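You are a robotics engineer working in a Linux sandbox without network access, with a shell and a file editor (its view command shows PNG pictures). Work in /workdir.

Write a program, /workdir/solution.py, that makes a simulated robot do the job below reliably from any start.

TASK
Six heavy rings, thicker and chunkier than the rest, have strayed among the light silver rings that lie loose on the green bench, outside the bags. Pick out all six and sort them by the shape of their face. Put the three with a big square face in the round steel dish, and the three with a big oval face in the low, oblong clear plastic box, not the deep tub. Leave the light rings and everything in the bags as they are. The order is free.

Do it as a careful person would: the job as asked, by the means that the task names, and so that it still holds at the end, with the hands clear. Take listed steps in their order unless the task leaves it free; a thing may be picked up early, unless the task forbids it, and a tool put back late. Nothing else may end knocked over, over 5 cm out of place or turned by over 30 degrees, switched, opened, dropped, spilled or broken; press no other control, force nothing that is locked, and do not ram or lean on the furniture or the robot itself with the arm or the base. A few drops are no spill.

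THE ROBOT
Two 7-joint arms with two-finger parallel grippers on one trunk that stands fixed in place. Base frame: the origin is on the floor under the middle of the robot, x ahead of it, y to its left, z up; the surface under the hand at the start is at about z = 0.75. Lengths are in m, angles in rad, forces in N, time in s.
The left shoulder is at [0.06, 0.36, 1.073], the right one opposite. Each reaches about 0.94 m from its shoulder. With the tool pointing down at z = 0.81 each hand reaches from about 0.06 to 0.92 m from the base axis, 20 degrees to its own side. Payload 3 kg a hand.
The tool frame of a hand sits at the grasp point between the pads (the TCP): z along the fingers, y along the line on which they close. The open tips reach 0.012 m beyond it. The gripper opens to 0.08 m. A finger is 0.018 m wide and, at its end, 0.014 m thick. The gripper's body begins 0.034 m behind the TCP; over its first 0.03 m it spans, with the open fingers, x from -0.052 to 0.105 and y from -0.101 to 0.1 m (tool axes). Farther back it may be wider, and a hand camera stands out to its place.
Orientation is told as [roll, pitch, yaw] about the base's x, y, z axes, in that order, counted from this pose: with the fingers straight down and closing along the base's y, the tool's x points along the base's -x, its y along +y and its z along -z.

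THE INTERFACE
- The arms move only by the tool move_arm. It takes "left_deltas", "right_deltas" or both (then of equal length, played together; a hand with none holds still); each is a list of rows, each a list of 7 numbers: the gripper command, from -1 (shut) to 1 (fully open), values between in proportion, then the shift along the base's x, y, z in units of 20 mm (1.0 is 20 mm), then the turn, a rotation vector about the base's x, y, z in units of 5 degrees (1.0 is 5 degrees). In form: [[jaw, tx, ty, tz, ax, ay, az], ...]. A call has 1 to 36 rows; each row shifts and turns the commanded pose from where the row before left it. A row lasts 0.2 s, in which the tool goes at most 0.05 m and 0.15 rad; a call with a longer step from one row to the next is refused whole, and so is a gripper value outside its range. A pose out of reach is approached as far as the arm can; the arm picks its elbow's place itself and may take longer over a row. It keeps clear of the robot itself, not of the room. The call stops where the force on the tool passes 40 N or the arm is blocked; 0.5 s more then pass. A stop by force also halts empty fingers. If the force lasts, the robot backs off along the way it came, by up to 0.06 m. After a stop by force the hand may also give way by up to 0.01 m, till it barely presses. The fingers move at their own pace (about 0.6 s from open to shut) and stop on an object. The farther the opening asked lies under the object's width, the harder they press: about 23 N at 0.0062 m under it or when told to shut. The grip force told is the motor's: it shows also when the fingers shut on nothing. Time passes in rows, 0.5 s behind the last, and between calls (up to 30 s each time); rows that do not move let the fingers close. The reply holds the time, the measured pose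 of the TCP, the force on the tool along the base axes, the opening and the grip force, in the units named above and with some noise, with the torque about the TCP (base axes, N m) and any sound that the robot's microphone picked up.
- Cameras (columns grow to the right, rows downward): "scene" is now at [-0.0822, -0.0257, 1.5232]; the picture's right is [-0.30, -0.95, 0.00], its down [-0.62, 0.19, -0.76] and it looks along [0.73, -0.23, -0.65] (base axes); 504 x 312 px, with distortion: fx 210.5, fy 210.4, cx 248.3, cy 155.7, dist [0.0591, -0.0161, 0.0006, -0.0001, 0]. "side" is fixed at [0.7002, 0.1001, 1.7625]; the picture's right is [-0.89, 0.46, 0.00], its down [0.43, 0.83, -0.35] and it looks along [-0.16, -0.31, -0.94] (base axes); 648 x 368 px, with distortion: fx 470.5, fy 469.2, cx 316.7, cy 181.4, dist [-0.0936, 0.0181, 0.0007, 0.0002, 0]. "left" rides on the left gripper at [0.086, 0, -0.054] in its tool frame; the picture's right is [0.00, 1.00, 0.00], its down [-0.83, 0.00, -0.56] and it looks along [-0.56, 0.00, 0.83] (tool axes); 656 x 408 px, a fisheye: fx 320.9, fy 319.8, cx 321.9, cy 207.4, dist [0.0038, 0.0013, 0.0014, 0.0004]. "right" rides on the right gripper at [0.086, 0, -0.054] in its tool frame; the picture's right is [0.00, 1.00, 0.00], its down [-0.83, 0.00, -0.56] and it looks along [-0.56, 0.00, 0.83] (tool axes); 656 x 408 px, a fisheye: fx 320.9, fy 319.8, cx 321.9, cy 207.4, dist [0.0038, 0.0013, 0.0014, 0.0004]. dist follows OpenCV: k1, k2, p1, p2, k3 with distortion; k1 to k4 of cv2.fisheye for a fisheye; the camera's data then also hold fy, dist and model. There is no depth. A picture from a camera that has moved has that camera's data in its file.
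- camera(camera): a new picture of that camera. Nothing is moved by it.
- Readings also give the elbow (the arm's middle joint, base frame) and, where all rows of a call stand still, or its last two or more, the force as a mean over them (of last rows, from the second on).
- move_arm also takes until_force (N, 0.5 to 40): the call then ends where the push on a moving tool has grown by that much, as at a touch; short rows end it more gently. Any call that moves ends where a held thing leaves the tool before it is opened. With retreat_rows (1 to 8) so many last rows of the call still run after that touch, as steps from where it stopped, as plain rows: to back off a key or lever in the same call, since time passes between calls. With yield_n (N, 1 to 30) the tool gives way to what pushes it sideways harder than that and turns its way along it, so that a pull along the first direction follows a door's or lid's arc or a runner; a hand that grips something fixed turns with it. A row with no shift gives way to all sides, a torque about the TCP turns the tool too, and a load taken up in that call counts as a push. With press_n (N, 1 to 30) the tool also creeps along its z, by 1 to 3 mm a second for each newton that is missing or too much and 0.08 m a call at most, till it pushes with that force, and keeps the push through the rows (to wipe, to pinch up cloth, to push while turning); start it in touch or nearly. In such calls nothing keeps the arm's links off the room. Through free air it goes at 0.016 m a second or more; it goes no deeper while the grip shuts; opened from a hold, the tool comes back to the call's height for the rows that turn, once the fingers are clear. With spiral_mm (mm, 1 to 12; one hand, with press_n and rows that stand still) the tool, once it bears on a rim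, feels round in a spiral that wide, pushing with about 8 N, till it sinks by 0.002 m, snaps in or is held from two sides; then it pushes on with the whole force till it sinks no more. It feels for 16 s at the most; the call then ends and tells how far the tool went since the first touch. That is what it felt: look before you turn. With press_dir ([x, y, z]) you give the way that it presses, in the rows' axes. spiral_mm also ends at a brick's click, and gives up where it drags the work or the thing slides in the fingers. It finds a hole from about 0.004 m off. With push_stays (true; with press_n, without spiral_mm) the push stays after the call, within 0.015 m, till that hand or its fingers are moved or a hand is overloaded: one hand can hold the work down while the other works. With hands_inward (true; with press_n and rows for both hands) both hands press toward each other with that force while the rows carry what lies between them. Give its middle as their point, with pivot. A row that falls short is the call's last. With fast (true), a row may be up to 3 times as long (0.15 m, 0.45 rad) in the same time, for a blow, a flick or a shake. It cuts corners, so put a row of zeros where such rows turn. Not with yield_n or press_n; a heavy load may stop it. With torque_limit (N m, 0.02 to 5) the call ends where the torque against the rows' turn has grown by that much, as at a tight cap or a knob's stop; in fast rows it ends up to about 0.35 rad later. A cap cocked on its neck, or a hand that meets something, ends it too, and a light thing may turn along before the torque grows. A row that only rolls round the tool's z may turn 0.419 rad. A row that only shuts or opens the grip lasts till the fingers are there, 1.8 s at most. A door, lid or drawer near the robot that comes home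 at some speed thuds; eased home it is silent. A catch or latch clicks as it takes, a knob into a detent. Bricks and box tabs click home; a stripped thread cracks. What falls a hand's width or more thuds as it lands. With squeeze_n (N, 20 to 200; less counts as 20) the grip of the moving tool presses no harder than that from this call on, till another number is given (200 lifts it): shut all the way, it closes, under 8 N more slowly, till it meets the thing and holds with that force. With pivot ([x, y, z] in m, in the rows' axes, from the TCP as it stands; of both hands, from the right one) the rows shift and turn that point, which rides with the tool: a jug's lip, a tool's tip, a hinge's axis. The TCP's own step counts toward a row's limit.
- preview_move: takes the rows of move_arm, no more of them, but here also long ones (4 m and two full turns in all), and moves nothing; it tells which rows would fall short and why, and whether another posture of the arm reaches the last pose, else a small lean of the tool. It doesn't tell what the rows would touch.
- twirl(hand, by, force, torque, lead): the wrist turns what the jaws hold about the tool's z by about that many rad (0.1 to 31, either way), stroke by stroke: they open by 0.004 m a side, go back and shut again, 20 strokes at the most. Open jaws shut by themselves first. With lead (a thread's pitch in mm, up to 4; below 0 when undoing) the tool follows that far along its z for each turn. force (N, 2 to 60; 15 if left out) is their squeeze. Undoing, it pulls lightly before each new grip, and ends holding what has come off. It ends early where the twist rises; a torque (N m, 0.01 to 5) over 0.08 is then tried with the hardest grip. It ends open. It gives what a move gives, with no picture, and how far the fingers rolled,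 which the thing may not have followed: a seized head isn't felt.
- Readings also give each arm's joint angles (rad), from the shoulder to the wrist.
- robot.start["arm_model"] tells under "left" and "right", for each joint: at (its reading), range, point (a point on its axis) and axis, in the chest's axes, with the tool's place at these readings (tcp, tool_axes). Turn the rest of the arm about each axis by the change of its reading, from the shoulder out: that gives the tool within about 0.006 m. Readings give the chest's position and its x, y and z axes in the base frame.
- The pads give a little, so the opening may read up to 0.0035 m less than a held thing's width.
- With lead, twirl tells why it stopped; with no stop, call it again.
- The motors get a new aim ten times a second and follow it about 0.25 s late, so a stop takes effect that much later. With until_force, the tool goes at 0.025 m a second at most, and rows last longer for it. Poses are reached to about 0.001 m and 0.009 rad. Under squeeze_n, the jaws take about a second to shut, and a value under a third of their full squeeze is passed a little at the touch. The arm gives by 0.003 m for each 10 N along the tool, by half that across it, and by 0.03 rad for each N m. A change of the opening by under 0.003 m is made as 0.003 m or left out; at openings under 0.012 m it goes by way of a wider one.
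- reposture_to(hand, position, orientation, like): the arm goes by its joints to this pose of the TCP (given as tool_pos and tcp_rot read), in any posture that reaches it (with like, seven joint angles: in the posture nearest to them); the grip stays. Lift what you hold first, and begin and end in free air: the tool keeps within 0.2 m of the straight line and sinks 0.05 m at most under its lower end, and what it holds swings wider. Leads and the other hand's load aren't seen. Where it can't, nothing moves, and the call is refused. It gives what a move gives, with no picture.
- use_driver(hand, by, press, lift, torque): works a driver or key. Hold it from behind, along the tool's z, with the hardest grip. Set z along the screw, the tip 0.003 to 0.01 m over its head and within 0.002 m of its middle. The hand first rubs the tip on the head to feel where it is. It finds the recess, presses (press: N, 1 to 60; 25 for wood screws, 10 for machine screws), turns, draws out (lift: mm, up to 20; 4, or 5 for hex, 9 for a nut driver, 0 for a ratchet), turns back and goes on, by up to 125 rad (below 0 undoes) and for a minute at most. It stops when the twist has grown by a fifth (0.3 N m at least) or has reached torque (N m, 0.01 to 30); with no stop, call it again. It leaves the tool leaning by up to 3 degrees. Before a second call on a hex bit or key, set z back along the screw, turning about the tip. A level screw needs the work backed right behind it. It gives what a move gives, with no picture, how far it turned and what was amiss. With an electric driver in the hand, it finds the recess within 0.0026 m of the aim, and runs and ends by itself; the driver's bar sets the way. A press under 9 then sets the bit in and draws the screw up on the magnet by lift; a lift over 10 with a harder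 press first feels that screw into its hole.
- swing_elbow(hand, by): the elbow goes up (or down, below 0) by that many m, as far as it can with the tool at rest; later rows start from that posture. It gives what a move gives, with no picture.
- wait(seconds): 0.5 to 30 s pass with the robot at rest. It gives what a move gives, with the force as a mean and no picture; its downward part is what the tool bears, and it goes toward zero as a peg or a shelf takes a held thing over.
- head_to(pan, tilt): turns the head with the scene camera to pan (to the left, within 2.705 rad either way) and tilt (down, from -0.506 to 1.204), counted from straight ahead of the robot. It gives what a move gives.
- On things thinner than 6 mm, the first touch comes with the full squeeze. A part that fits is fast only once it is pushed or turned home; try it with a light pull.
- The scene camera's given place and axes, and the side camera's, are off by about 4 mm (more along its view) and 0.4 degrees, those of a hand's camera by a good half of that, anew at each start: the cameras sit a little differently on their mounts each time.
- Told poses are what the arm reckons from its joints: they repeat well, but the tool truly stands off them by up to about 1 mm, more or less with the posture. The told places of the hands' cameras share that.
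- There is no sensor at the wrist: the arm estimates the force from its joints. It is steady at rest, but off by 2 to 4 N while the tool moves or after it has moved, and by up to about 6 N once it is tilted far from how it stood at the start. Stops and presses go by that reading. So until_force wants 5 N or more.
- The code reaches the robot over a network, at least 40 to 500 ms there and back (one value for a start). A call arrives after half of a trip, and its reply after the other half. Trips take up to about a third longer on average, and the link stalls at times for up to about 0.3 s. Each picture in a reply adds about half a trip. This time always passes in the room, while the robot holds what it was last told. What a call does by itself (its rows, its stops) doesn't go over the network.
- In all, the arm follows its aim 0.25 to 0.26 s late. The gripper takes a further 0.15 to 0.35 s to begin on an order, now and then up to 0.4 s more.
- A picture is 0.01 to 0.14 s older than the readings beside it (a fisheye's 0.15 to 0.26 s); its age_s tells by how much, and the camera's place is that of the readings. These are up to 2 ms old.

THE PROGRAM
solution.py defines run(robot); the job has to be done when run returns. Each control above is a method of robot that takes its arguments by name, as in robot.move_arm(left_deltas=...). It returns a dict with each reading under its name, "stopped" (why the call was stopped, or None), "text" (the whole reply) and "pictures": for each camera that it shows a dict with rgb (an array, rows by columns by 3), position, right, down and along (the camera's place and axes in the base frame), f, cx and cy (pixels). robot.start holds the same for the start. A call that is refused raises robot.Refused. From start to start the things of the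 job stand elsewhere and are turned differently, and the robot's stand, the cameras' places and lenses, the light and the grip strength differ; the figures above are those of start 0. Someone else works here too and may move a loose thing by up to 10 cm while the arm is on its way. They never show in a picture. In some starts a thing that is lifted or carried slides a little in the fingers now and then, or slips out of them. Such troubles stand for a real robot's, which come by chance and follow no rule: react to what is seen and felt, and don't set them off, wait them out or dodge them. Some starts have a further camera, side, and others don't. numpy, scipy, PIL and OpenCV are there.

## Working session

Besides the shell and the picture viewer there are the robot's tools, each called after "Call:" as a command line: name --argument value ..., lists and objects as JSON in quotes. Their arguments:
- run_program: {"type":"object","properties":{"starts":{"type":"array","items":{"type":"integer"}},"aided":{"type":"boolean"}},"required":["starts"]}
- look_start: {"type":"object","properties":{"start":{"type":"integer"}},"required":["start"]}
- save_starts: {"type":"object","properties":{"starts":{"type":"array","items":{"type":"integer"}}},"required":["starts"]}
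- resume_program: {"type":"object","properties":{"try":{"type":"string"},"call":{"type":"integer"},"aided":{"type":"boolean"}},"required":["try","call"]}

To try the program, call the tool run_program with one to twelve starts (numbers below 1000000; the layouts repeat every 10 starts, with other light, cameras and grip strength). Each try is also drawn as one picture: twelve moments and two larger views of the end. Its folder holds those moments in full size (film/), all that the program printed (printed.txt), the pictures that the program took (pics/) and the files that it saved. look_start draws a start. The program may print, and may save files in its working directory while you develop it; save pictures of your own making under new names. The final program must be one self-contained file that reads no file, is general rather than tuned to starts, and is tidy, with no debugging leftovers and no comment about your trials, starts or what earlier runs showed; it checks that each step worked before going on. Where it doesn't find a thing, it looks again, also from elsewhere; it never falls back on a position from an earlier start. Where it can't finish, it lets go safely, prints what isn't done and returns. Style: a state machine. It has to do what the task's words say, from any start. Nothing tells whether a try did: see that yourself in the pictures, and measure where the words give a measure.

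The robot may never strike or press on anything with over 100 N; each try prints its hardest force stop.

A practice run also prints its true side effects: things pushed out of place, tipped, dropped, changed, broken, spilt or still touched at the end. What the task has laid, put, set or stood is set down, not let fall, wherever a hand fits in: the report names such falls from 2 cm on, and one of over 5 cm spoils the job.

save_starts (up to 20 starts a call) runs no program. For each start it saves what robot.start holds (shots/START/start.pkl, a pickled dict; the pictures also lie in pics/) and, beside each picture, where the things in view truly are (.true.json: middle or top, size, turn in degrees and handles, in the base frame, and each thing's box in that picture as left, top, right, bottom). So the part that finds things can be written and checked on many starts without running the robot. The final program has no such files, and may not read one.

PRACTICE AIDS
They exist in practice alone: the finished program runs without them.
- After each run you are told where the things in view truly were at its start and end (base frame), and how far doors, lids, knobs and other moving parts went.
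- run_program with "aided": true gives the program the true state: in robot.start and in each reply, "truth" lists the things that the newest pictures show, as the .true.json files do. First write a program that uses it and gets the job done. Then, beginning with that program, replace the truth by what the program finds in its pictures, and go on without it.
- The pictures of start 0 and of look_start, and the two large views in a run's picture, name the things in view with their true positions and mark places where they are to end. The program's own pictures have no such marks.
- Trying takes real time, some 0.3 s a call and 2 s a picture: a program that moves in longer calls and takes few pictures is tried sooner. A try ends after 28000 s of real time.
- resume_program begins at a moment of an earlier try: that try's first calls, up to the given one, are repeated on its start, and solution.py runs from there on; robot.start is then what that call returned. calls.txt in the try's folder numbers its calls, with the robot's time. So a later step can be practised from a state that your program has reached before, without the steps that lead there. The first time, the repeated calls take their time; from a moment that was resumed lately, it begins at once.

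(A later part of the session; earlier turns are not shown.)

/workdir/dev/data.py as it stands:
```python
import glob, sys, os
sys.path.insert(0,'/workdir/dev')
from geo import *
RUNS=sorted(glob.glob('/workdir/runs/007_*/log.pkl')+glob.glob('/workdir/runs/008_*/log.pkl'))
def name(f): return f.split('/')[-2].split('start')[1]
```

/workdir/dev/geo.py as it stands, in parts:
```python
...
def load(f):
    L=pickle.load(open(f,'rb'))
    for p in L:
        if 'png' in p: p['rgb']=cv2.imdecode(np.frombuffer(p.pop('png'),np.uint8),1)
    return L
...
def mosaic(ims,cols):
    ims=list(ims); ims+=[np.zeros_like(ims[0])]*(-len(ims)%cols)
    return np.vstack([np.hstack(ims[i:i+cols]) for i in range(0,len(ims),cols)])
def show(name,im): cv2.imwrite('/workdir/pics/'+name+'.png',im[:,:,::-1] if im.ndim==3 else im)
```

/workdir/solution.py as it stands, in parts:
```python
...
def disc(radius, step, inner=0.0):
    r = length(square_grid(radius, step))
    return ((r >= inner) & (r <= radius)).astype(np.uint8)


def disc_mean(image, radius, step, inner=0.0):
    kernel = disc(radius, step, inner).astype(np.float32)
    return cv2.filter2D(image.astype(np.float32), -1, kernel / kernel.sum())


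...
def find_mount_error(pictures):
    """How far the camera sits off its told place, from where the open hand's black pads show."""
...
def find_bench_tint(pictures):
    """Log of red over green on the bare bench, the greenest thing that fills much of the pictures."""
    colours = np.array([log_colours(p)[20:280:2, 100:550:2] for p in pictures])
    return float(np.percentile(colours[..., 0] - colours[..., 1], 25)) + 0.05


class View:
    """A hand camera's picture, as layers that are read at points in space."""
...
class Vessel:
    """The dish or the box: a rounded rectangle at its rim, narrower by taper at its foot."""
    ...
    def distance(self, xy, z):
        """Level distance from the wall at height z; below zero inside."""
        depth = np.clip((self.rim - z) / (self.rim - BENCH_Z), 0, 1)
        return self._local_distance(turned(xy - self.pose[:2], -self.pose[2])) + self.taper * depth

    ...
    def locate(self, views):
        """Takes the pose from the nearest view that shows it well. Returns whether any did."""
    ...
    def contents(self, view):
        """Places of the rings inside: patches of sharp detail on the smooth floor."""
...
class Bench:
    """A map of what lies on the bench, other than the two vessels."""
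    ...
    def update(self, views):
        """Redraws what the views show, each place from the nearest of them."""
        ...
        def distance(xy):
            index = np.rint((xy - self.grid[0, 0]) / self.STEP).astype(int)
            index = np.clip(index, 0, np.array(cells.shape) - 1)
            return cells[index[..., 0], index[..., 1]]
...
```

View /workdir/runs/010_start100/film.png

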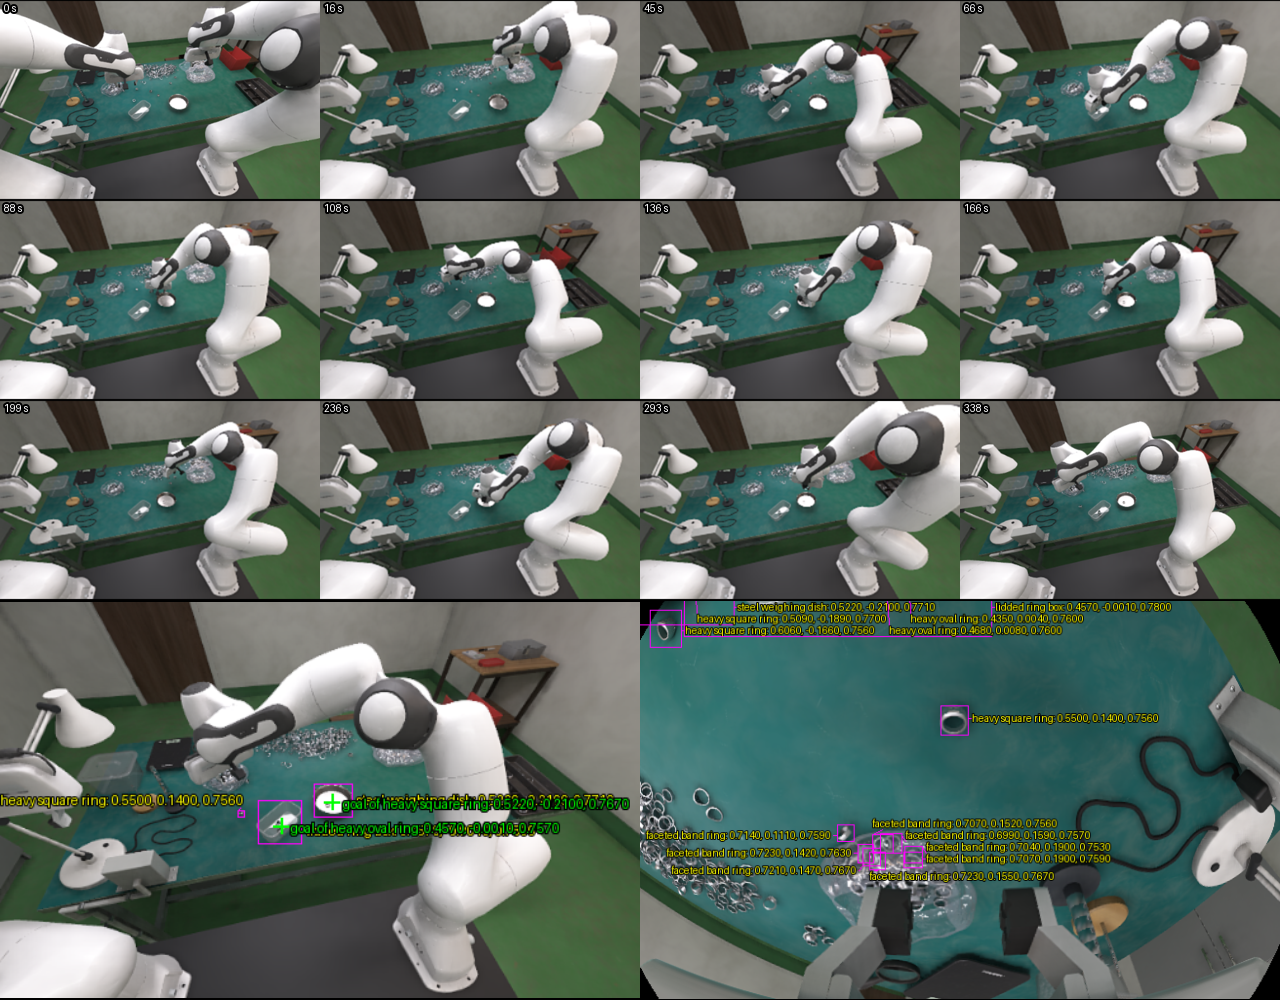

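```bash
cd /workdir/runs/010_start100 && ls; ls pics | head -5; cut -c1-330 trace.txt | head -70; sed -n 1,30p calls.txt | cut -c1-250
```

```text
calls.txt
film
film.png
pics
printed.txt
solution.py
trace.txt
000_left.json
000_left.png
000_right.json
000_right.png
000_scene.json
SURVEY None None [None, None]
CHOOSE ('right', array([ 0.6597, -0.3801,  0.9496]), 0.0, array([-0.11, -0.  ]), 0.0799) None [array([ 0.4799, -0.2959,  0.    ]), array([ 0.4559, -0.0027,  2.2383])]
INSPECT ('right', array([ 0.6597, -0.3801,  0.9496]), 0.0, array([-0.11, -0.  ]), 0.0799) Ring(xy=array([0.584675, 0.032225]), rank=1.2999999999999998, rim=None, across=0.0, shape=None) [array([ 0.4799, -0.2959,  0.    ]), array([ 0.4559, -0.0027,  2.2383])]
IDENTIFY ('right', array([0.5813, 0.0301, 0.8503]), 0.64, array([-0.01,  0.  ]), 0.0799) Ring(xy=array([0.58665129, 0.03359921]), rank=1.2999999999999998, rim=array([0.585525  , 0.03295   , 0.00909375, 0.52289816]), across=np.float64(2.0936944901923447), shape=None) [array([ 0.4799, -0.2959,  0.    ]), array([ 4.5700e-01, -2.000
GRASP ('right', array([0.5858, 0.0327, 0.7946]), 3.64, array([ 0., -0.]), 0.0799) Ring(xy=array([0.58696326, 0.03432798]), rank=1.2999999999999998, rim=array([0.585825  , 0.0337    , 0.00821875, 0.50414816]), across=np.float64(2.074944490192345), shape='oval') [array([ 0.4799, -0.2959,  0.    ]), array([ 4.5700e-01, -2.0000e-03,
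CARRY ('right', array([0.5876, 0.0335, 0.8496]), 3.65, array([-0.01,  0.  ]), 0.0198) Ring(xy=array([0.58696326, 0.03432798]), rank=1.2999999999999998, rim=array([0.585825  , 0.0337    , 0.00821875, 0.50414816]), across=np.float64(2.074944490192345), shape='oval') [array([ 0.4799, -0.2959,  0.    ]), array([ 4.5700e-01, -2.0000e
PLACE ('right', array([ 0.4434, -0.0129,  0.8597]), 3.83, array([0., 0.]), 0.0198) Ring(xy=array([0.58696326, 0.03432798]), rank=1.2999999999999998, rim=array([0.585825  , 0.0337    , 0.00821875, 0.50414816]), across=np.float64(2.074944490192345), shape='oval') [array([ 0.4799, -0.2959,  0.    ]), array([4.5940e-01, 2.0000e-04, 
VERIFY ('right', array([0.4688, 0.0079, 0.7794]), 3.8, array([-0.,  0.]), 0.0288) Ring(xy=array([0.4688, 0.0079]), rank=1.2999999999999998, rim=array([0.585825  , 0.0337    , 0.00821875, 0.50414816]), across=np.float64(2.074944490192345), shape='oval') [array([ 0.4799, -0.2959,  0.    ]), array([ 4.5880e-01, -1.0000e-04,  2.2296
CHOOSE ('right', array([ 0.4446, -0.0111,  0.86  ]), 3.84, array([-0., -0.]), 0.0799) None [array([ 0.4799, -0.2959,  0.    ]), array([ 4.5890e-01, -5.0000e-04,  2.2427e+00])]
INSPECT ('right', array([ 0.4446, -0.0111,  0.86  ]), 3.84, array([-0., -0.]), 0.0799) Ring(xy=array([ 0.606325, -0.1671  ]), rank=1.2999999999999998, rim=None, across=0.0, shape=None) [array([ 0.4799, -0.2959,  0.    ]), array([ 4.5890e-01, -5.0000e-04,  2.2427e+00])]
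IDENTIFY ('right', array([ 0.6021, -0.1682,  0.8507]), 0.34, array([-0., -0.]), 0.0799) Ring(xy=array([ 0.60585081, -0.16717101]), rank=1.2999999999999998, rim=array([ 0.60715   , -0.167125  ,  0.008625  ,  3.17699082]), across=np.float64(4.747787143782139), shape=None) [array([ 0.4827, -0.2948,  0.    ]), array([ 0.4571, -0.002
RECOVER ('right', array([ 0.609 , -0.1663,  0.8039]), -0.26, array([ 0.  , -0.01]), 0.0799) Ring(xy=array([ 0.60585081, -0.16717101]), rank=1.2999999999999998, rim=array([ 0.60715   , -0.167125  ,  0.008625  ,  3.17699082]), across=np.float64(4.747787143782139), shape=None) [array([ 0.4827, -0.2948,  0.    ]), array([ 0.4571, -0
CHOOSE ('right', array([ 0.6081, -0.1652,  0.9293]), -0.26, array([ 0.  , -0.01]), 0.0799) None [array([ 0.4827, -0.2948,  0.    ]), array([ 0.4571, -0.0029,  2.2449])]
INSPECT ('right', array([ 0.6081, -0.1652,  0.9293]), -0.26, array([ 0.  , -0.01]), 0.0799) Ring(xy=array([ 0.71    , -0.002275]), rank=1.2999999999999998, rim=None, across=0.0, shape=None) [array([ 0.4827, -0.2948,  0.    ]), array([ 0.4571, -0.0029,  2.2449])]
IDENTIFY ('right', array([ 0.7069, -0.0035,  0.85  ]), 0.5, array([ 0.  , -0.01]), 0.0799) Ring(xy=array([ 7.12377563e-01, -3.97111275e-04]), rank=1.2999999999999998, rim=array([ 0.71115   , -0.000825  ,  0.0085625 ,  0.33539816]), across=np.float64(1.9061944901923449), shape=None) [array([ 0.4827, -0.2948,  0.    ]), array([ 4.
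GRASP ('right', array([ 7.123e-01, -3.000e-04,  7.961e-01]), 3.5, array([-0.,  0.]), 0.0799) Ring(xy=array([0.71383152, 0.00094136]), rank=1.2999999999999998, rim=array([7.12600000e-01, 5.25000000e-04, 8.12500000e-03, 3.26023163e-01]), across=np.float64(1.896819490192345), shape='square') [array([ 0.4827, -0.2948,  0.    ]), arr
CARRY ('right', array([7.141e-01, 3.000e-04, 8.492e-01]), 3.51, array([-0.,  0.]), 0.0187) Ring(xy=array([0.71383152, 0.00094136]), rank=1.2999999999999998, rim=array([7.12600000e-01, 5.25000000e-04, 8.12500000e-03, 3.26023163e-01]), across=np.float64(1.896819490192345), shape='square') [array([ 0.4827, -0.2948,  0.    ]), array
PLACE ('right', array([ 0.5066, -0.2177,  0.8593]), 3.51, array([-0.  ,  0.01]), 0.0187) Ring(xy=array([0.71383152, 0.00094136]), rank=1.2999999999999998, rim=array([7.12600000e-01, 5.25000000e-04, 8.12500000e-03, 3.26023163e-01]), across=np.float64(1.896819490192345), shape='square') [array([ 0.5233, -0.21  ,  0.    ]), array([
VERIFY ('right', array([ 0.5121, -0.1897,  0.779 ]), 2.01, array([0., 0.]), 0.0277) Ring(xy=array([ 0.5121, -0.1897]), rank=1.2999999999999998, rim=array([7.12600000e-01, 5.25000000e-04, 8.12500000e-03, 3.26023163e-01]), across=np.float64(1.896819490192345), shape='square') [array([ 0.5229, -0.2103,  0.    ]), array([ 4.5900e-01
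CHOOSE ('right', array([ 0.5148, -0.1938,  0.8603]), 2.01, array([-0., -0.]), 0.0799) None [array([ 0.5234, -0.2106,  0.    ]), array([ 4.5900e-01, -1.5000e-03,  2.2383e+00])]
INSPECT ('right', array([ 0.5148, -0.1938,  0.8603]), 2.01, array([-0., -0.]), 0.0799) Ring(xy=array([ 0.66329375, -0.11140625]), rank=1.289937472343445, rim=None, across=0.0, shape=None) [array([ 0.5234, -0.2106,  0.    ]), array([ 4.5900e-01, -1.5000e-03,  2.2383e+00])]
IDENTIFY ('right', array([ 0.6596, -0.1126,  0.8503]), 0.4, array([-0.,  0.]), 0.0799) Ring(xy=array([ 0.66423138, -0.11167117]), rank=1.289937472343445, rim=array([ 0.66504375, -0.11065625,  0.0096875 ,  4.03738898]), across=np.float64(5.608185307179586), shape=None) [array([ 0.5248, -0.2107,  0.    ]), array([ 0.4578, -0.0025,
GRASP ('right', array([ 0.6643, -0.1126,  0.7955]), 0.89, array([0., 0.]), 0.0799) Ring(xy=array([ 0.66468039, -0.11148993]), rank=1.289937472343445, rim=array([ 0.66546875, -0.11045625,  0.00949219,  4.06082648]), across=np.float64(5.631622807179586), shape='oval') [array([ 0.5248, -0.2107,  0.    ]), array([ 0.4578, -0.0025,  
CARRY ('right', array([ 0.6641, -0.1116,  0.8503]), 0.89, array([ 0., -0.]), 0.022) Ring(xy=array([ 0.66468039, -0.11148993]), rank=1.289937472343445, rim=array([ 0.66546875, -0.11045625,  0.00949219,  4.06082648]), across=np.float64(5.631622807179586), shape='oval') [array([ 0.5248, -0.2107,  0.    ]), array([ 0.4578, -0.0025, 
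PLACE ('right', array([0.4714, 0.0093, 0.8597]), 0.74, array([-0., -0.]), 0.022) Ring(xy=array([ 0.66468039, -0.11148993]), rank=1.289937472343445, rim=array([ 0.66546875, -0.11045625,  0.00949219,  4.06082648]), across=np.float64(5.631622807179586), shape='oval') [array([ 0.5248, -0.2107,  0.    ]), array([ 0.4566, -0.0023,  2.
VERIFY ('right', array([0.4354, 0.0044, 0.7789]), 0.67, array([ 0., -0.]), 0.031) Ring(xy=array([0.4354, 0.0044]), rank=1.289937472343445, rim=array([ 0.66546875, -0.11045625,  0.00949219,  4.06082648]), across=np.float64(5.631622807179586), shape='oval') [array([ 0.5248, -0.2107,  0.    ]), array([ 0.4564, -0.003 ,  2.2602])]
CHOOSE ('right', array([0.4699, 0.0084, 0.8605]), 0.73, array([-0.,  0.]), 0.0799) None [array([ 0.5248, -0.2107,  0.    ]), array([ 4.5660e-01, -1.9000e-03,  2.2427e+00])]
INSPECT ('right', array([0.4699, 0.0084, 0.8605]), 0.73, array([-0.,  0.]), 0.0799) Ring(xy=array([ 0.7292, -0.304 ]), rank=1.2141471542941873, rim=None, across=0.0, shape=None) [array([ 0.5248, -0.2107,  0.    ]), array([ 4.5660e-01, -1.9000e-03,  2.2427e+00])]
IDENTIFY ('right', array([ 0.7255, -0.3043,  0.8496]), 0.09, array([-0.,  0.]), 0.0799) Ring(xy=array([ 0.72932582, -0.30402567]), rank=1.2141471542941873, rim=array([ 0.73035   , -0.303225  ,  0.00989375,  3.80511582]), across=np.float64(5.375912143782138), shape=None) [array([ 0.5236, -0.2106,  0.    ]), array([ 4.5660e-01, -1
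GRASP ('right', array([ 0.7291, -0.3038,  0.7956]), 0.68, array([-0.,  0.]), 0.0799) Ring(xy=array([ 0.72974653, -0.3044617 ]), rank=1.2141471542941873, rim=array([ 0.7308    , -0.3037    ,  0.0098    ,  3.76761582]), across=np.float64(5.338412143782138), shape='square') [array([ 0.5236, -0.2106,  0.    ]), array([ 4.5660e-01, -
CARRY ('right', array([ 0.7301, -0.3038,  0.8496]), 0.68, array([-0., -0.]), 0.022) Ring(xy=array([ 0.72974653, -0.3044617 ]), rank=1.2141471542941873, rim=array([ 0.7308    , -0.3037    ,  0.0098    ,  3.76761582]), across=np.float64(5.338412143782138), shape='square') [array([ 0.5236, -0.2106,  0.    ]), array([ 4.5660e-01, -1
PLACE ('right', array([ 0.5373, -0.1997,  0.8601]), 0.72, array([-0., -0.]), 0.022) Ring(xy=array([ 0.72974653, -0.3044617 ]), rank=1.2141471542941873, rim=array([ 0.7308    , -0.3037    ,  0.0098    ,  3.76761582]), across=np.float64(5.338412143782138), shape='square') [array([ 0.5236, -0.2106,  0.    ]), array([ 4.5660e-01, -1
RECOVER ('right', array([ 0.5035, -0.1989,  0.7911]), 2.61, array([0., 0.]), 0.022) Ring(xy=array([ 0.72974653, -0.3044617 ]), rank=1.2141471542941873, rim=array([ 0.7308    , -0.3037    ,  0.0098    ,  3.76761582]), across=np.float64(5.338412143782138), shape='square') [array([ 0.5238, -0.2107,  0.    ]), array([ 4.5660e-01, -1
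CARRY ('right', array([ 0.503 , -0.199 ,  0.9291]), 2.61, array([0., 0.]), 0.022) Ring(xy=array([ 0.72974653, -0.3044617 ]), rank=1.2141471542941873, rim=array([ 0.7308    , -0.3037    ,  0.0098    ,  3.76761582]), across=np.float64(5.338412143782138), shape='square') [array([ 0.5238, -0.2107,  0.    ]), array([ 4.5660e-01, -1.9
PLACE ('right', array([ 0.5083, -0.2015,  0.8598]), 2.61, array([ 0., -0.]), 0.022) Ring(xy=array([ 0.72974653, -0.3044617 ]), rank=1.2141471542941873, rim=array([ 0.7308    , -0.3037    ,  0.0098    ,  3.76761582]), across=np.float64(5.338412143782138), shape='square') [array([ 0.5228, -0.2099,  0.    ]), array([ 4.5660e-01, -1
RECOVER ('right', array([ 0.5037, -0.1988,  0.791 ]), 2.61, array([ 0., -0.]), 0.022) Ring(xy=array([ 0.72974653, -0.3044617 ]), rank=1.2141471542941873, rim=array([ 0.7308    , -0.3037    ,  0.0098    ,  3.76761582]), across=np.float64(5.338412143782138), shape='square') [array([ 0.5234, -0.2106,  0.    ]), array([ 4.5660e-01, 
CARRY ('right', array([ 0.5031, -0.1985,  0.9299]), 2.61, array([-0.01, -0.  ]), 0.022) Ring(xy=array([ 0.72974653, -0.3044617 ]), rank=1.2141471542941873, rim=array([ 0.7308    , -0.3037    ,  0.0098    ,  3.76761582]), across=np.float64(5.338412143782138), shape='square') [array([ 0.5234, -0.2106,  0.    ]), array([ 4.5660e-01
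PLACE ('right', array([ 0.5076, -0.2011,  0.8595]), 2.61, array([0., 0.]), 0.022) Ring(xy=array([ 0.72974653, -0.3044617 ]), rank=1.2141471542941873, rim=array([ 0.7308    , -0.3037    ,  0.0098    ,  3.76761582]), across=np.float64(5.338412143782138), shape='square') [array([ 0.5233, -0.2113,  0.    ]), array([ 4.5660e-01, -1.9
RECOVER ('right', array([ 0.5034, -0.1998,  0.7916]), 2.61, array([0., 0.]), 0.022) Ring(xy=array([ 0.72974653, -0.3044617 ]), rank=1.2141471542941873, rim=array([ 0.7308    , -0.3037    ,  0.0098    ,  3.76761582]), across=np.float64(5.338412143782138), shape='square') [array([ 0.5238, -0.2103,  0.    ]), array([ 4.5660e-01, -1
CARRY ('right', array([ 0.5036, -0.2006,  0.9292]), 2.6, array([-0.,  0.]), 0.022) Ring(xy=array([ 0.72974653, -0.3044617 ]), rank=1.2141471542941873, rim=array([ 0.7308    , -0.3037    ,  0.0098    ,  3.76761582]), across=np.float64(5.338412143782138), shape='square') [array([ 0.5238, -0.2103,  0.    ]), array([ 4.5660e-01, -1.
PLACE ('right', array([ 0.5074, -0.2016,  0.8599]), 2.61, array([-0.01,  0.  ]), 0.022) Ring(xy=array([ 0.72974653, -0.3044617 ]), rank=1.2141471542941873, rim=array([ 0.7308    , -0.3037    ,  0.0098    ,  3.76761582]), across=np.float64(5.338412143782138), shape='square') [array([ 0.5228, -0.2098,  0.    ]), array([ 4.5660e-01
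RECOVER ('right', array([ 0.5033, -0.1983,  0.7911]), 2.61, array([-0., -0.]), 0.022) Ring(xy=array([ 0.72974653, -0.3044617 ]), rank=1.2141471542941873, rim=array([ 0.7308    , -0.3037    ,  0.0098    ,  3.76761582]), across=np.float64(5.338412143782138), shape='square') [array([ 0.5233, -0.2108,  0.    ]), array([ 4.5660e-01, 
CARRY ('right', array([ 0.5029, -0.1974,  0.9287]), 2.61, array([-0.  , -0.01]), 0.022) Ring(xy=array([ 0.72974653, -0.3044617 ]), rank=1.2141471542941873, rim=array([ 0.7308    , -0.3037    ,  0.0098    ,  3.76761582]), across=np.float64(5.338412143782138), shape='square') [array([ 0.5233, -0.2108,  0.    ]), array([ 4.5660e-01
PLACE ('right', array([ 0.5081, -0.2014,  0.8601]), 2.61, array([-0.,  0.]), 0.022) Ring(xy=array([ 0.72974653, -0.3044617 ]), rank=1.2141471542941873, rim=array([ 0.7308    , -0.3037    ,  0.0098    ,  3.76761582]), across=np.float64(5.338412143782138), shape='square') [array([ 0.5226, -0.2101,  0.    ]), array([ 4.5660e-01, -1
RECOVER ('right', array([ 0.4985, -0.2099,  0.7905]), 3.21, array([ 0.12, -0.06]), 0.022) Ring(xy=array([ 0.72974653, -0.3044617 ]), rank=1.2141471542941873, rim=array([ 0.7308    , -0.3037    ,  0.0098    ,  3.76761582]), across=np.float64(5.338412143782138), shape='square') [array([ 0.5232, -0.2097,  0.    ]), array([ 4.5660e-
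CARRY ('right', array([ 0.4809, -0.2009,  0.9296]), 3.21, array([ 0.12, -0.06]), 0.022) Ring(xy=array([ 0.72974653, -0.3044617 ]), rank=1.2141471542941873, rim=array([ 0.7308    , -0.3037    ,  0.0098    ,  3.76761582]), across=np.float64(5.338412143782138), shape='square') [array([ 0.5232, -0.2097,  0.    ]), array([ 4.5660e-01
PLACE ('right', array([ 0.5046, -0.2112,  0.8598]), 3.22, array([ 0., -0.]), 0.022) Ring(xy=array([ 0.72974653, -0.3044617 ]), rank=1.2141471542941873, rim=array([ 0.7308    , -0.3037    ,  0.0098    ,  3.76761582]), across=np.float64(5.338412143782138), shape='square') [array([ 0.5242, -0.2104,  0.    ]), array([ 4.5660e-01, -1
RECOVER ('right', array([ 0.5043, -0.1982,  0.7912]), 2.61, array([-0.  ,  0.01]), 0.022) Ring(xy=array([ 0.72974653, -0.3044617 ]), rank=1.2141471542941873, rim=array([ 0.7308    , -0.3037    ,  0.0098    ,  3.76761582]), across=np.float64(5.338412143782138), shape='square') [array([ 0.5233, -0.2114,  0.    ]), array([ 4.5660e-
CARRY ('right', array([ 0.5047, -0.199 ,  0.9287]), 2.61, array([-0.,  0.]), 0.022) Ring(xy=array([ 0.72974653, -0.3044617 ]), rank=1.2141471542941873, rim=array([ 0.7308    , -0.3037    ,  0.0098    ,  3.76761582]), across=np.float64(5.338412143782138), shape='square') [array([ 0.5233, -0.2114,  0.    ]), array([ 4.5660e-01, -1
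PLACE ('right', array([ 0.5082, -0.2023,  0.8599]), 2.61, array([ 0., -0.]), 0.022) Ring(xy=array([ 0.72974653, -0.3044617 ]), rank=1.2141471542941873, rim=array([ 0.7308    , -0.3037    ,  0.0098    ,  3.76761582]), across=np.float64(5.338412143782138), shape='square') [array([ 0.5227, -0.2098,  0.    ]), array([ 4.5660e-01, -1
RECOVER ('right', array([ 0.5025, -0.1985,  0.791 ]), 2.62, array([0., 0.]), 0.022) Ring(xy=array([ 0.72974653, -0.3044617 ]), rank=1.2141471542941873, rim=array([ 0.7308    , -0.3037    ,  0.0098    ,  3.76761582]), across=np.float64(5.338412143782138), shape='square') [array([ 0.5229, -0.2099,  0.    ]), array([ 4.5660e-01, -1
CARRY ('right', array([ 0.5029, -0.1989,  0.93  ]), 2.61, array([0., 0.]), 0.022) Ring(xy=array([ 0.72974653, -0.3044617 ]), rank=1.2141471542941873, rim=array([ 0.7308    , -0.3037    ,  0.0098    ,  3.76761582]), across=np.float64(5.338412143782138), shape='square') [array([ 0.5229, -0.2099,  0.    ]), array([ 4.5660e-01, -1.9
PLACE ('right', array([ 0.5072, -0.2004,  0.8593]), 2.62, array([0., 0.]), 0.022) Ring(xy=array([ 0.72974653, -0.3044617 ]), rank=1.2141471542941873, rim=array([ 0.7308    , -0.3037    ,  0.0098    ,  3.76761582]), across=np.float64(5.338412143782138), shape='square') [array([ 0.5229, -0.2097,  0.    ]), array([ 4.5660e-01, -1.9
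RECOVER ('right', array([ 0.503 , -0.1981,  0.7909]), 2.61, array([-0.01, -0.  ]), 0.022) Ring(xy=array([ 0.72974653, -0.3044617 ]), rank=1.2141471542941873, rim=array([ 0.7308    , -0.3037    ,  0.0098    ,  3.76761582]), across=np.float64(5.338412143782138), shape='square') [array([ 0.5229, -0.2107,  0.    ]), array([ 4.5660e-
CARRY ('right', array([ 0.5034, -0.1983,  0.9297]), 2.61, array([-0., -0.]), 0.022) Ring(xy=array([ 0.72974653, -0.3044617 ]), rank=1.2141471542941873, rim=array([ 0.7308    , -0.3037    ,  0.0098    ,  3.76761582]), across=np.float64(5.338412143782138), shape='square') [array([ 0.5229, -0.2107,  0.    ]), array([ 4.5660e-01, -1
1 3.5 s move_arm
2 5.1 s move_arm
3 5.3 s camera
4 8.5 s move_arm
5 8.7 s camera
6 10.9 s move_arm
7 11.1 s camera
8 13.5 s move_arm
9 13.7 s camera
10 16.1 s move_arm
11 16.3 s camera
12 24.9 s move_arm
13 25.1 s camera
14 25.5 s preview_move
15 27.2 s move_arm
16 27.4 s camera
17 28.1 s preview_move
18 33.6 s move_arm
19 37.5 s move_arm
20 37.6 s camera
21 38.0 s preview_move
22 39.3 s move_arm
23 40.5 s move_arm
24 44.8 s move_arm
25 45.0 s camera
26 47.6 s move_arm
27 48.9 s move_arm
28 50.6 s move_arm
29 50.8 s preview_move
30 53.1 s move_arm
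```

```bash
cd /workdir/runs/010_start100 && ls pics | grep right.png | tr '\n' ' '; grep -n camera calls.txt | tr '\n' ';' | cut -c1-1500; cat pics/010_right.json; cat /workdir/dev/geo.py; cat /workdir/dev/u1.py
```

```text
000_right.png 004_right.png 006_right.png 009_right.png 011_right.png 014_right.png 017_right.png 020_right.png 025_right.png 032_right.png 039_right.png 042_right.png 049_right.png 053_right.png 056_right.png 061_right.png 069_right.png 073_right.png 078_right.png 085_right.png 092_right.png 096_right.png 099_right.png 106_right.png 109_right.png 112_right.png 117_right.png 122_right.png 129_right.png 132_right.png 139_right.png 141_right.png 145_right.png 149_right.png 155_right.png 162_right.png 165_right.png 172_right.png 175_right.png 182_right.png 185_right.png 192_right.png 195_right.png 202_right.png 205_right.png 212_right.png 215_right.png 222_right.png 225_right.png 232_right.png 235_right.png 240_right.png 3:3 5.3 s camera;5:5 8.7 s camera;7:7 11.1 s camera;9:9 13.7 s camera;11:11 16.3 s camera;13:13 25.1 s camera;16:16 27.4 s camera;20:20 37.6 s camera;25:25 45.0 s camera;31:31 53.3 s camera;34:34 55.5 s camera;40:40 65.8 s camera;42:42 72.6 s camera;45:45 74.9 s camera;49:49 81.4 s camera;56:56 93.4 s camera;59:59 95.9 s camera;63:63 106.2 s camera;68:68 113.8 s camera;74:74 124.2 s camera;77:77 127.0 s camera;80:80 131.2 s camera;86:86 141.9 s camera;88:88 146.1 s camera;91:91 148.6 s camera;95:95 155.4 s camera;100:100 163.3 s camera;106:106 172.0 s camera;109:109 174.1 s camera;115:115 184.5 s camera;117:117 188.2 s camera;120:120 190.7 s camera;124:124 197.6 s camera;129:129 205.3 s camera;135:135 214.3 s camera;138:138 219.0 s camera;144:144 229.8 s camera;147:147 231.9 s camera;153:153 242.6 s camera;156:156 244.6 s camera;162:162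 255.4 s camera;165:165 257.5 s camera;171:171 268.7 s camera;174:174 271.8 s camera;180:180 282.4 s camera;183:183 285.4 s camera;189:189 296.3 s camera;192:192 298.4 s camera;198:198 309.1 s camera;201:201 311.2 s camera;206:206 323.7 s camera;
import numpy as np, cv2, pickle
def project(p,P):
    P=np.asarray(P,float); d=P-p['position']
    x,y,z=d@p['right'],d@p['down'],d@p['along']
    k=p['dist']
    if p['model']=='fisheye':
        r=np.hypot(x,y)+1e-12; t=np.arctan2(r,z); t2=t*t
        s=t*(1+t2*(k[0]+t2*(k[1]+t2*(k[2]+t2*k[3]))))/r
        a,b=x*s,y*s
    else:
        x,y=x/z,y/z; r2=x*x+y*y; s=1+r2*(k[0]+r2*(k[1]+r2*k[4]))
        a=x*s+2*k[2]*x*y+k[3]*(r2+2*x*x); b=y*s+k[2]*(r2+2*y*y)+2*k[3]*x*y
    return np.stack([p['cx']+p['f']*a,p['cy']+p['fy']*b],-1)
def load(f):
    L=pickle.load(open(f,'rb'))
    for p in L:
        if 'png' in p: p['rgb']=cv2.imdecode(np.frombuffer(p.pop('png'),np.uint8),1)
    return L
def virtual(p,c,half=0.02,n=240,interp=cv2.INTER_CUBIC):
    c=np.asarray(c,float); a=c-p['position']; a/=np.linalg.norm(a)
    u=np.cross(a,[0,0,1.]); 
    if np.linalg.norm(u)<0.2: u=p['right']-a*(a@p['right'])
    u/=np.linalg.norm(u); v=np.cross(a,u)
    g=np.linspace(-half,half,n); X,Y=np.meshgrid(g,g)
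    uv=project(p,c+X[...,None]*u+Y[...,None]*v).astype(np.float32)
    return cv2.remap(p['rgb'],uv[...,0],uv[...,1],interp)
def mosaic(ims,cols):
    ims=list(ims); ims+=[np.zeros_like(ims[0])]*(-len(ims)%cols)
    return np.vstack([np.hstack(ims[i:i+cols]) for i in range(0,len(ims),cols)])
def show(name,im): cv2.imwrite('/workdir/pics/'+name+'.png',im[:,:,::-1] if im.ndim==3 else im)
import sys,time; sys.path.insert(0,'dev'); sys.path.insert(0,'.')
from data import *
import solution as S, math
np.set_printoptions(suppress=True,linewidth=170,precision=2)
ims=[]
for f in RUNS:
    L=load(f); P=[p for p in L if p['kind']=='survey']; me=S.find_mount_error(P); bt=S.find_bench_tint(P)
    t0=time.time()
    V=[S.View(p,me,bt,0.08) for p in P]
    ves=[S.Vessel("dish", (0.076, 0.076), 0.076, 0.018, 0.7915, 0.764),S.Vessel("box", (0.081, 0.045), 0.026, 0.012, 0.81, 0.754)]
    ok=[v.locate(V) for v in ves]; t1=time.time()
    T={(t['name'],tuple(t['centre'])):t for p in P for t in p['truth']}
    err=[min(np.hypot(*(v.pose[:2]-t['centre'][:2])) for t in T.values() if n in t['name'])*1000 for v,n in zip(ves,('dish','ring box'))]
    B=S.Bench(ves); B.update(V)
    H=np.array([t['centre'][:2] for t in T.values() if 'heavy' in t['name']])
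    found=[r for v in V for r in S.find_rings(v,ves)]; spots=[]
    for r in sorted(found,key=lambda r:-r.rank):
        if all(S.length(r.xy-o.xy)>0.018 for o in spots): spots.append(r)
    d=np.array([S.length(H-r.xy).min() for r in spots]); rk=np.array([r.rank for r in spots])
    print(name(f),me*1000,np.array(err),'heavy',rk[d<0.012],'maxerr',round(d[d<0.012].max()*1000,1),'other',rk[d>=0.012][:4],(rk[d>=0.012]>0.6).sum(),round(t1-t0,1),round(time.time()-t1,1))
    bags=cv2.morphologyEx(B.pale,cv2.MORPH_OPEN,S.disc(0.012,B.STEP))
    im=np.dstack([B.things*255,B.things*255-bags*200,B.things*255-bags*255]).astype(np.uint8)
    for v in ves: im[np.abs(v.distance(B.grid,v.rim))<0.002]=(0,200,255)
    ims.append(cv2.resize(im[::-1,::-1],None,fx=0.8,fy=0.8,interpolation=cv2.INTER_AREA))
show('a',mosaic([ims[i] for i in(0,3,5,6,9,11)],3))cat: pics/010_right.json: No such file or directory
```

```bash
cd /workdir && cat runs/010_start100/pics/139_right.json; cat > dev/rp.py <<'E'
import sys,json,glob,os; sys.path.insert(0,'/workdir/dev'); sys.path.insert(0,'/workdir')
import numpy as np, cv2
from geo import *
np.set_printoptions(suppress=True,linewidth=170,precision=4)
def pic(run,n,side='right'):
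    d=glob.glob(f'/workdir/runs/{run}*')[0] if not os.path.isdir(run) else run
    j=json.load(open(f'{d}/pics/{n:03d}_{side}.json'))
    p={k:(np.array(v) if isinstance(v,list) else v) for k,v in j.items()}
    p['rgb']=cv2.imread(f'{d}/pics/{n:03d}_{side}.png')[:,:,::-1].copy()
    return p
def nums(run,side='right'):
    d=glob.glob(f'/workdir/runs/{run}*')[0] if not os.path.isdir(run) else run
    return sorted(int(os.path.basename(f).split('_')[0]) for f in glob.glob(f'{d}/pics/*_{side}.png'))[1:]
E
python - <<'E'
import sys; sys.path.insert(0,'/workdir/dev')
from rp import *
show('a',mosaic([pic('010',n)['rgb'] for n in (53,56,99,149,155,162)],2))
E
```

```text
{"position": [0.4075, -0.0489, 0.9166], "right": [-0.6681, 0.7441, 0.0038], "down": [0.6194, 0.5533, 0.5569], "along": [0.4123, 0.3744, -0.8306], "f": 320.9, "cx": 321.9, "cy": 207.4, "fy": 319.8, "dist": [0.0038, 0.0013, 0.0014, 0.0004], "model": "fisheye", "age_s": 0.21}
```

View /workdir/pics/a.png

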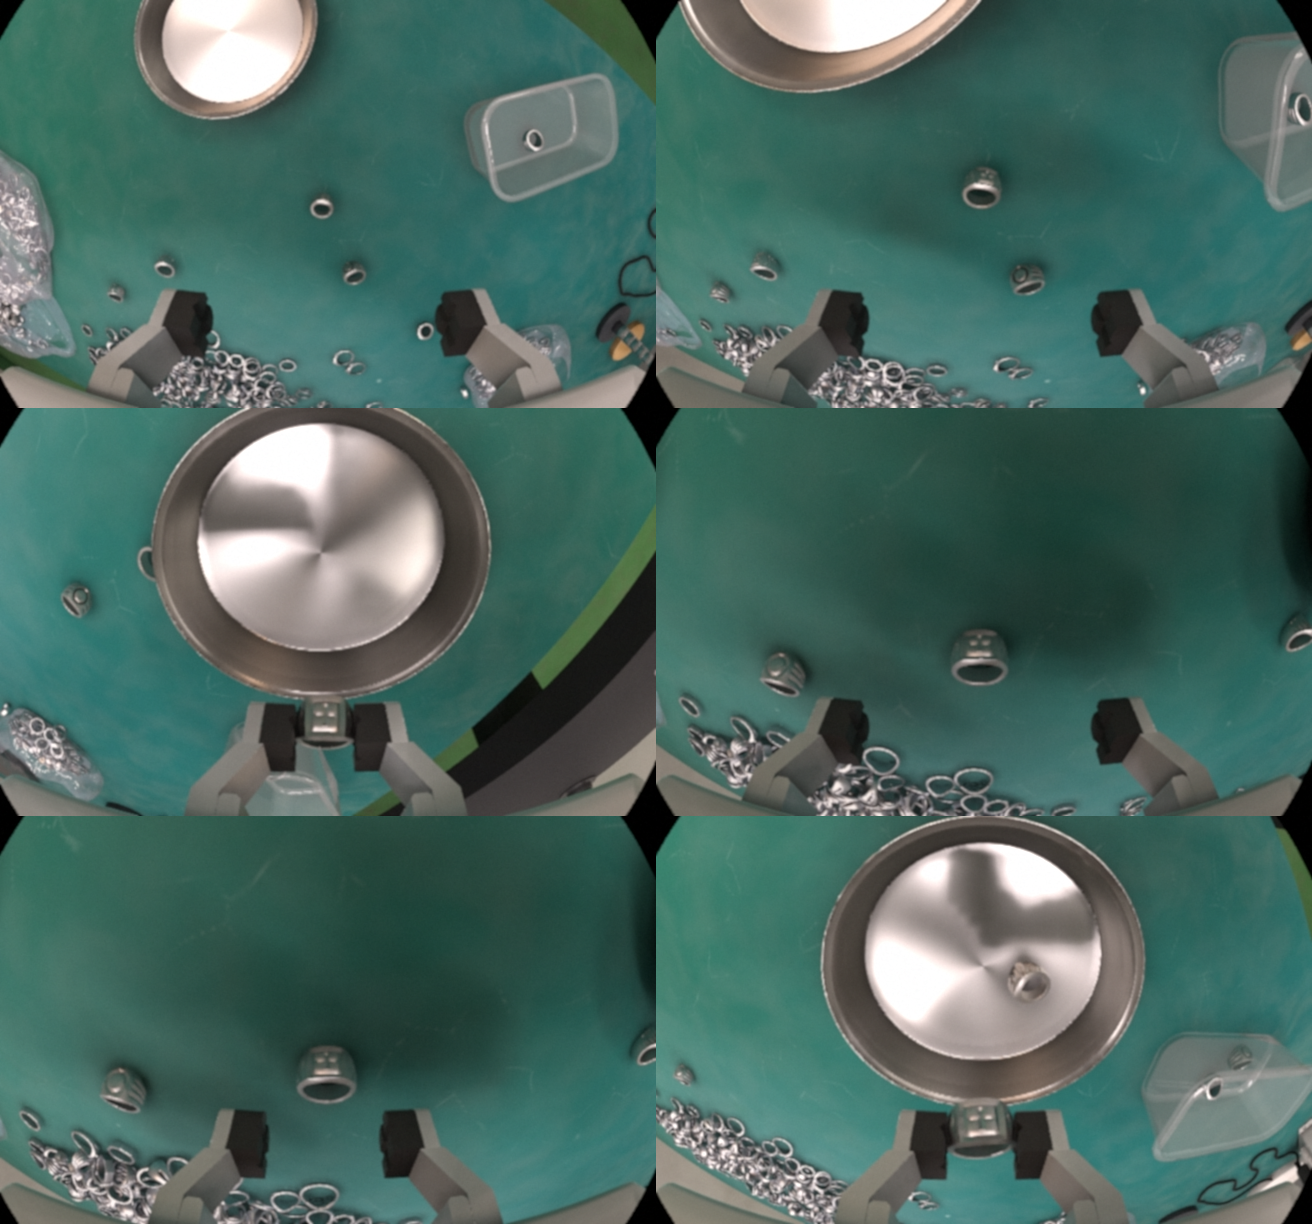

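```bash
cd /workdir && cat > dev/u2.py <<'E'
from rp import *
import solution as S
N=nums('010'); P=[pic('010',n) for n in N]
me=S.find_mount_error(P[:5]); bt=S.find_bench_tint(P[:5])
ves=[S.Vessel("dish", (0.076, 0.076), 0.076, 0.018, 0.7915, 0.764),S.Vessel("box", (0.081, 0.045), 0.026, 0.012, 0.81, 0.754)]
V={n:S.View(p,me,bt,0.08) for n,p in zip(N,P)}
B=S.Bench(ves)
for v in ves: v.locate([V[n] for n in N[:5]])
B.update([V[n] for n in N[:5]])
ims=[]
def draw():
    bags=cv2.morphologyEx(B.pale,cv2.MORPH_OPEN,S.disc(0.012,B.STEP))
    im=np.dstack([B.things*255,B.things*255-bags*200,B.things*255-bags*255]).astype(np.uint8)
    for v in ves: im[np.abs(v.distance(B.grid,v.rim))<0.002]=(0,200,255)
    ims.append(im[::-1,::-1])
draw()
for n in (53,56,69,73):
    print(n,[ (v.locate([V[n]]),v.pose) for v in ves]); B.update([V[n]]); 
    if n>60: draw()
v=S.View(P[N.index(162)],me,bt,0.022)
print(ves[0].locate([v]),ves[0].contents(v)); B.update([v]); draw()
show('a',mosaic(ims,2))
E
python dev/u2.py
```

```text
53 [(True, array([ 0.4827, -0.2948,  0.    ])), (True, array([ 0.4572, -0.0029,  2.2427]))]
56 [(False, array([ 0.4827, -0.2948,  0.    ])), (False, array([ 0.4572, -0.0029,  2.2427]))]
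69 [(False, array([ 0.4827, -0.2948,  0.    ])), (True, array([ 0.4589, -0.0013,  2.2383]))]
73 [(False, array([ 0.4827, -0.2948,  0.    ])), (False, array([ 0.4589, -0.0013,  2.2383]))]
True [[ 0.5123 -0.1908]]
```

View /workdir/pics/a.png

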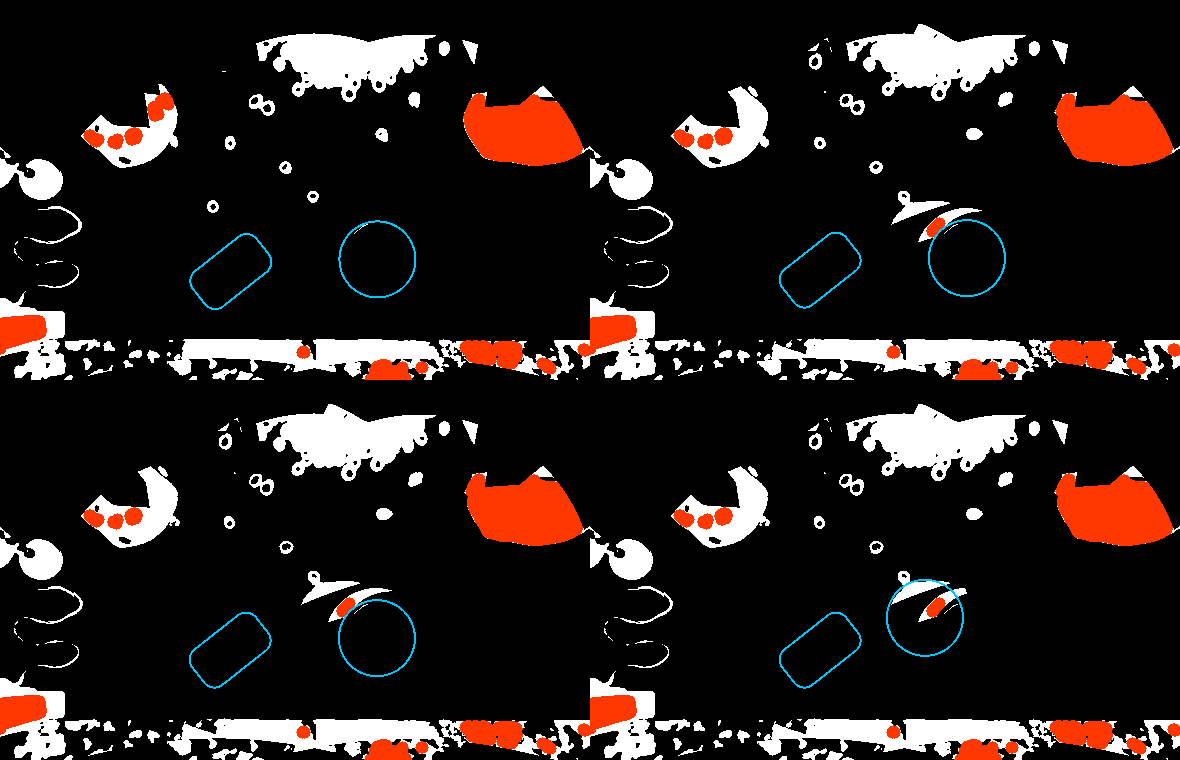

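```bash
cd /workdir && cat > dev/u3.py <<'E'
import sys,time; sys.path.insert(0,'dev'); sys.path.insert(0,'.')
from data import *
import solution as S, math
ims=[]
for f in RUNS:
    L=load(f); P=[p for p in L if p['kind']=='survey']; me=S.find_mount_error(P); bt=S.find_bench_tint(P)
    V=[S.View(p,me,bt,0.08) for p in P]
    ves=[S.Vessel("dish", (0.076, 0.076), 0.076, 0.018, 0.7915, 0.764),S.Vessel("box", (0.081, 0.045), 0.026, 0.012, 0.81, 0.754)]
    ok=[v.locate(V) for v in ves]
    B=S.Bench(ves); B.update(V)
    big=cv2.morphologyEx(B.things,cv2.MORPH_OPEN,S.disc(0.012,B.STEP))
    fr=S.disc_mean(B.pale,0.02,B.STEP)/np.maximum(S.disc_mean(B.things,0.02,B.STEP),1e-3)
    im=cv2.applyColorMap((np.clip(fr,0,1)*255).astype(np.uint8),cv2.COLORMAP_JET)[:,:,::-1]*big[...,None]+((B.things-big)*255)[...,None]
    ims.append(cv2.resize(im[::-1,::-1][:250].astype(np.uint8),None,fx=0.75,fy=0.75,interpolation=cv2.INTER_AREA))
show('a',mosaic(ims,3))
E
python dev/u3.py
```

```text
(no output)
```

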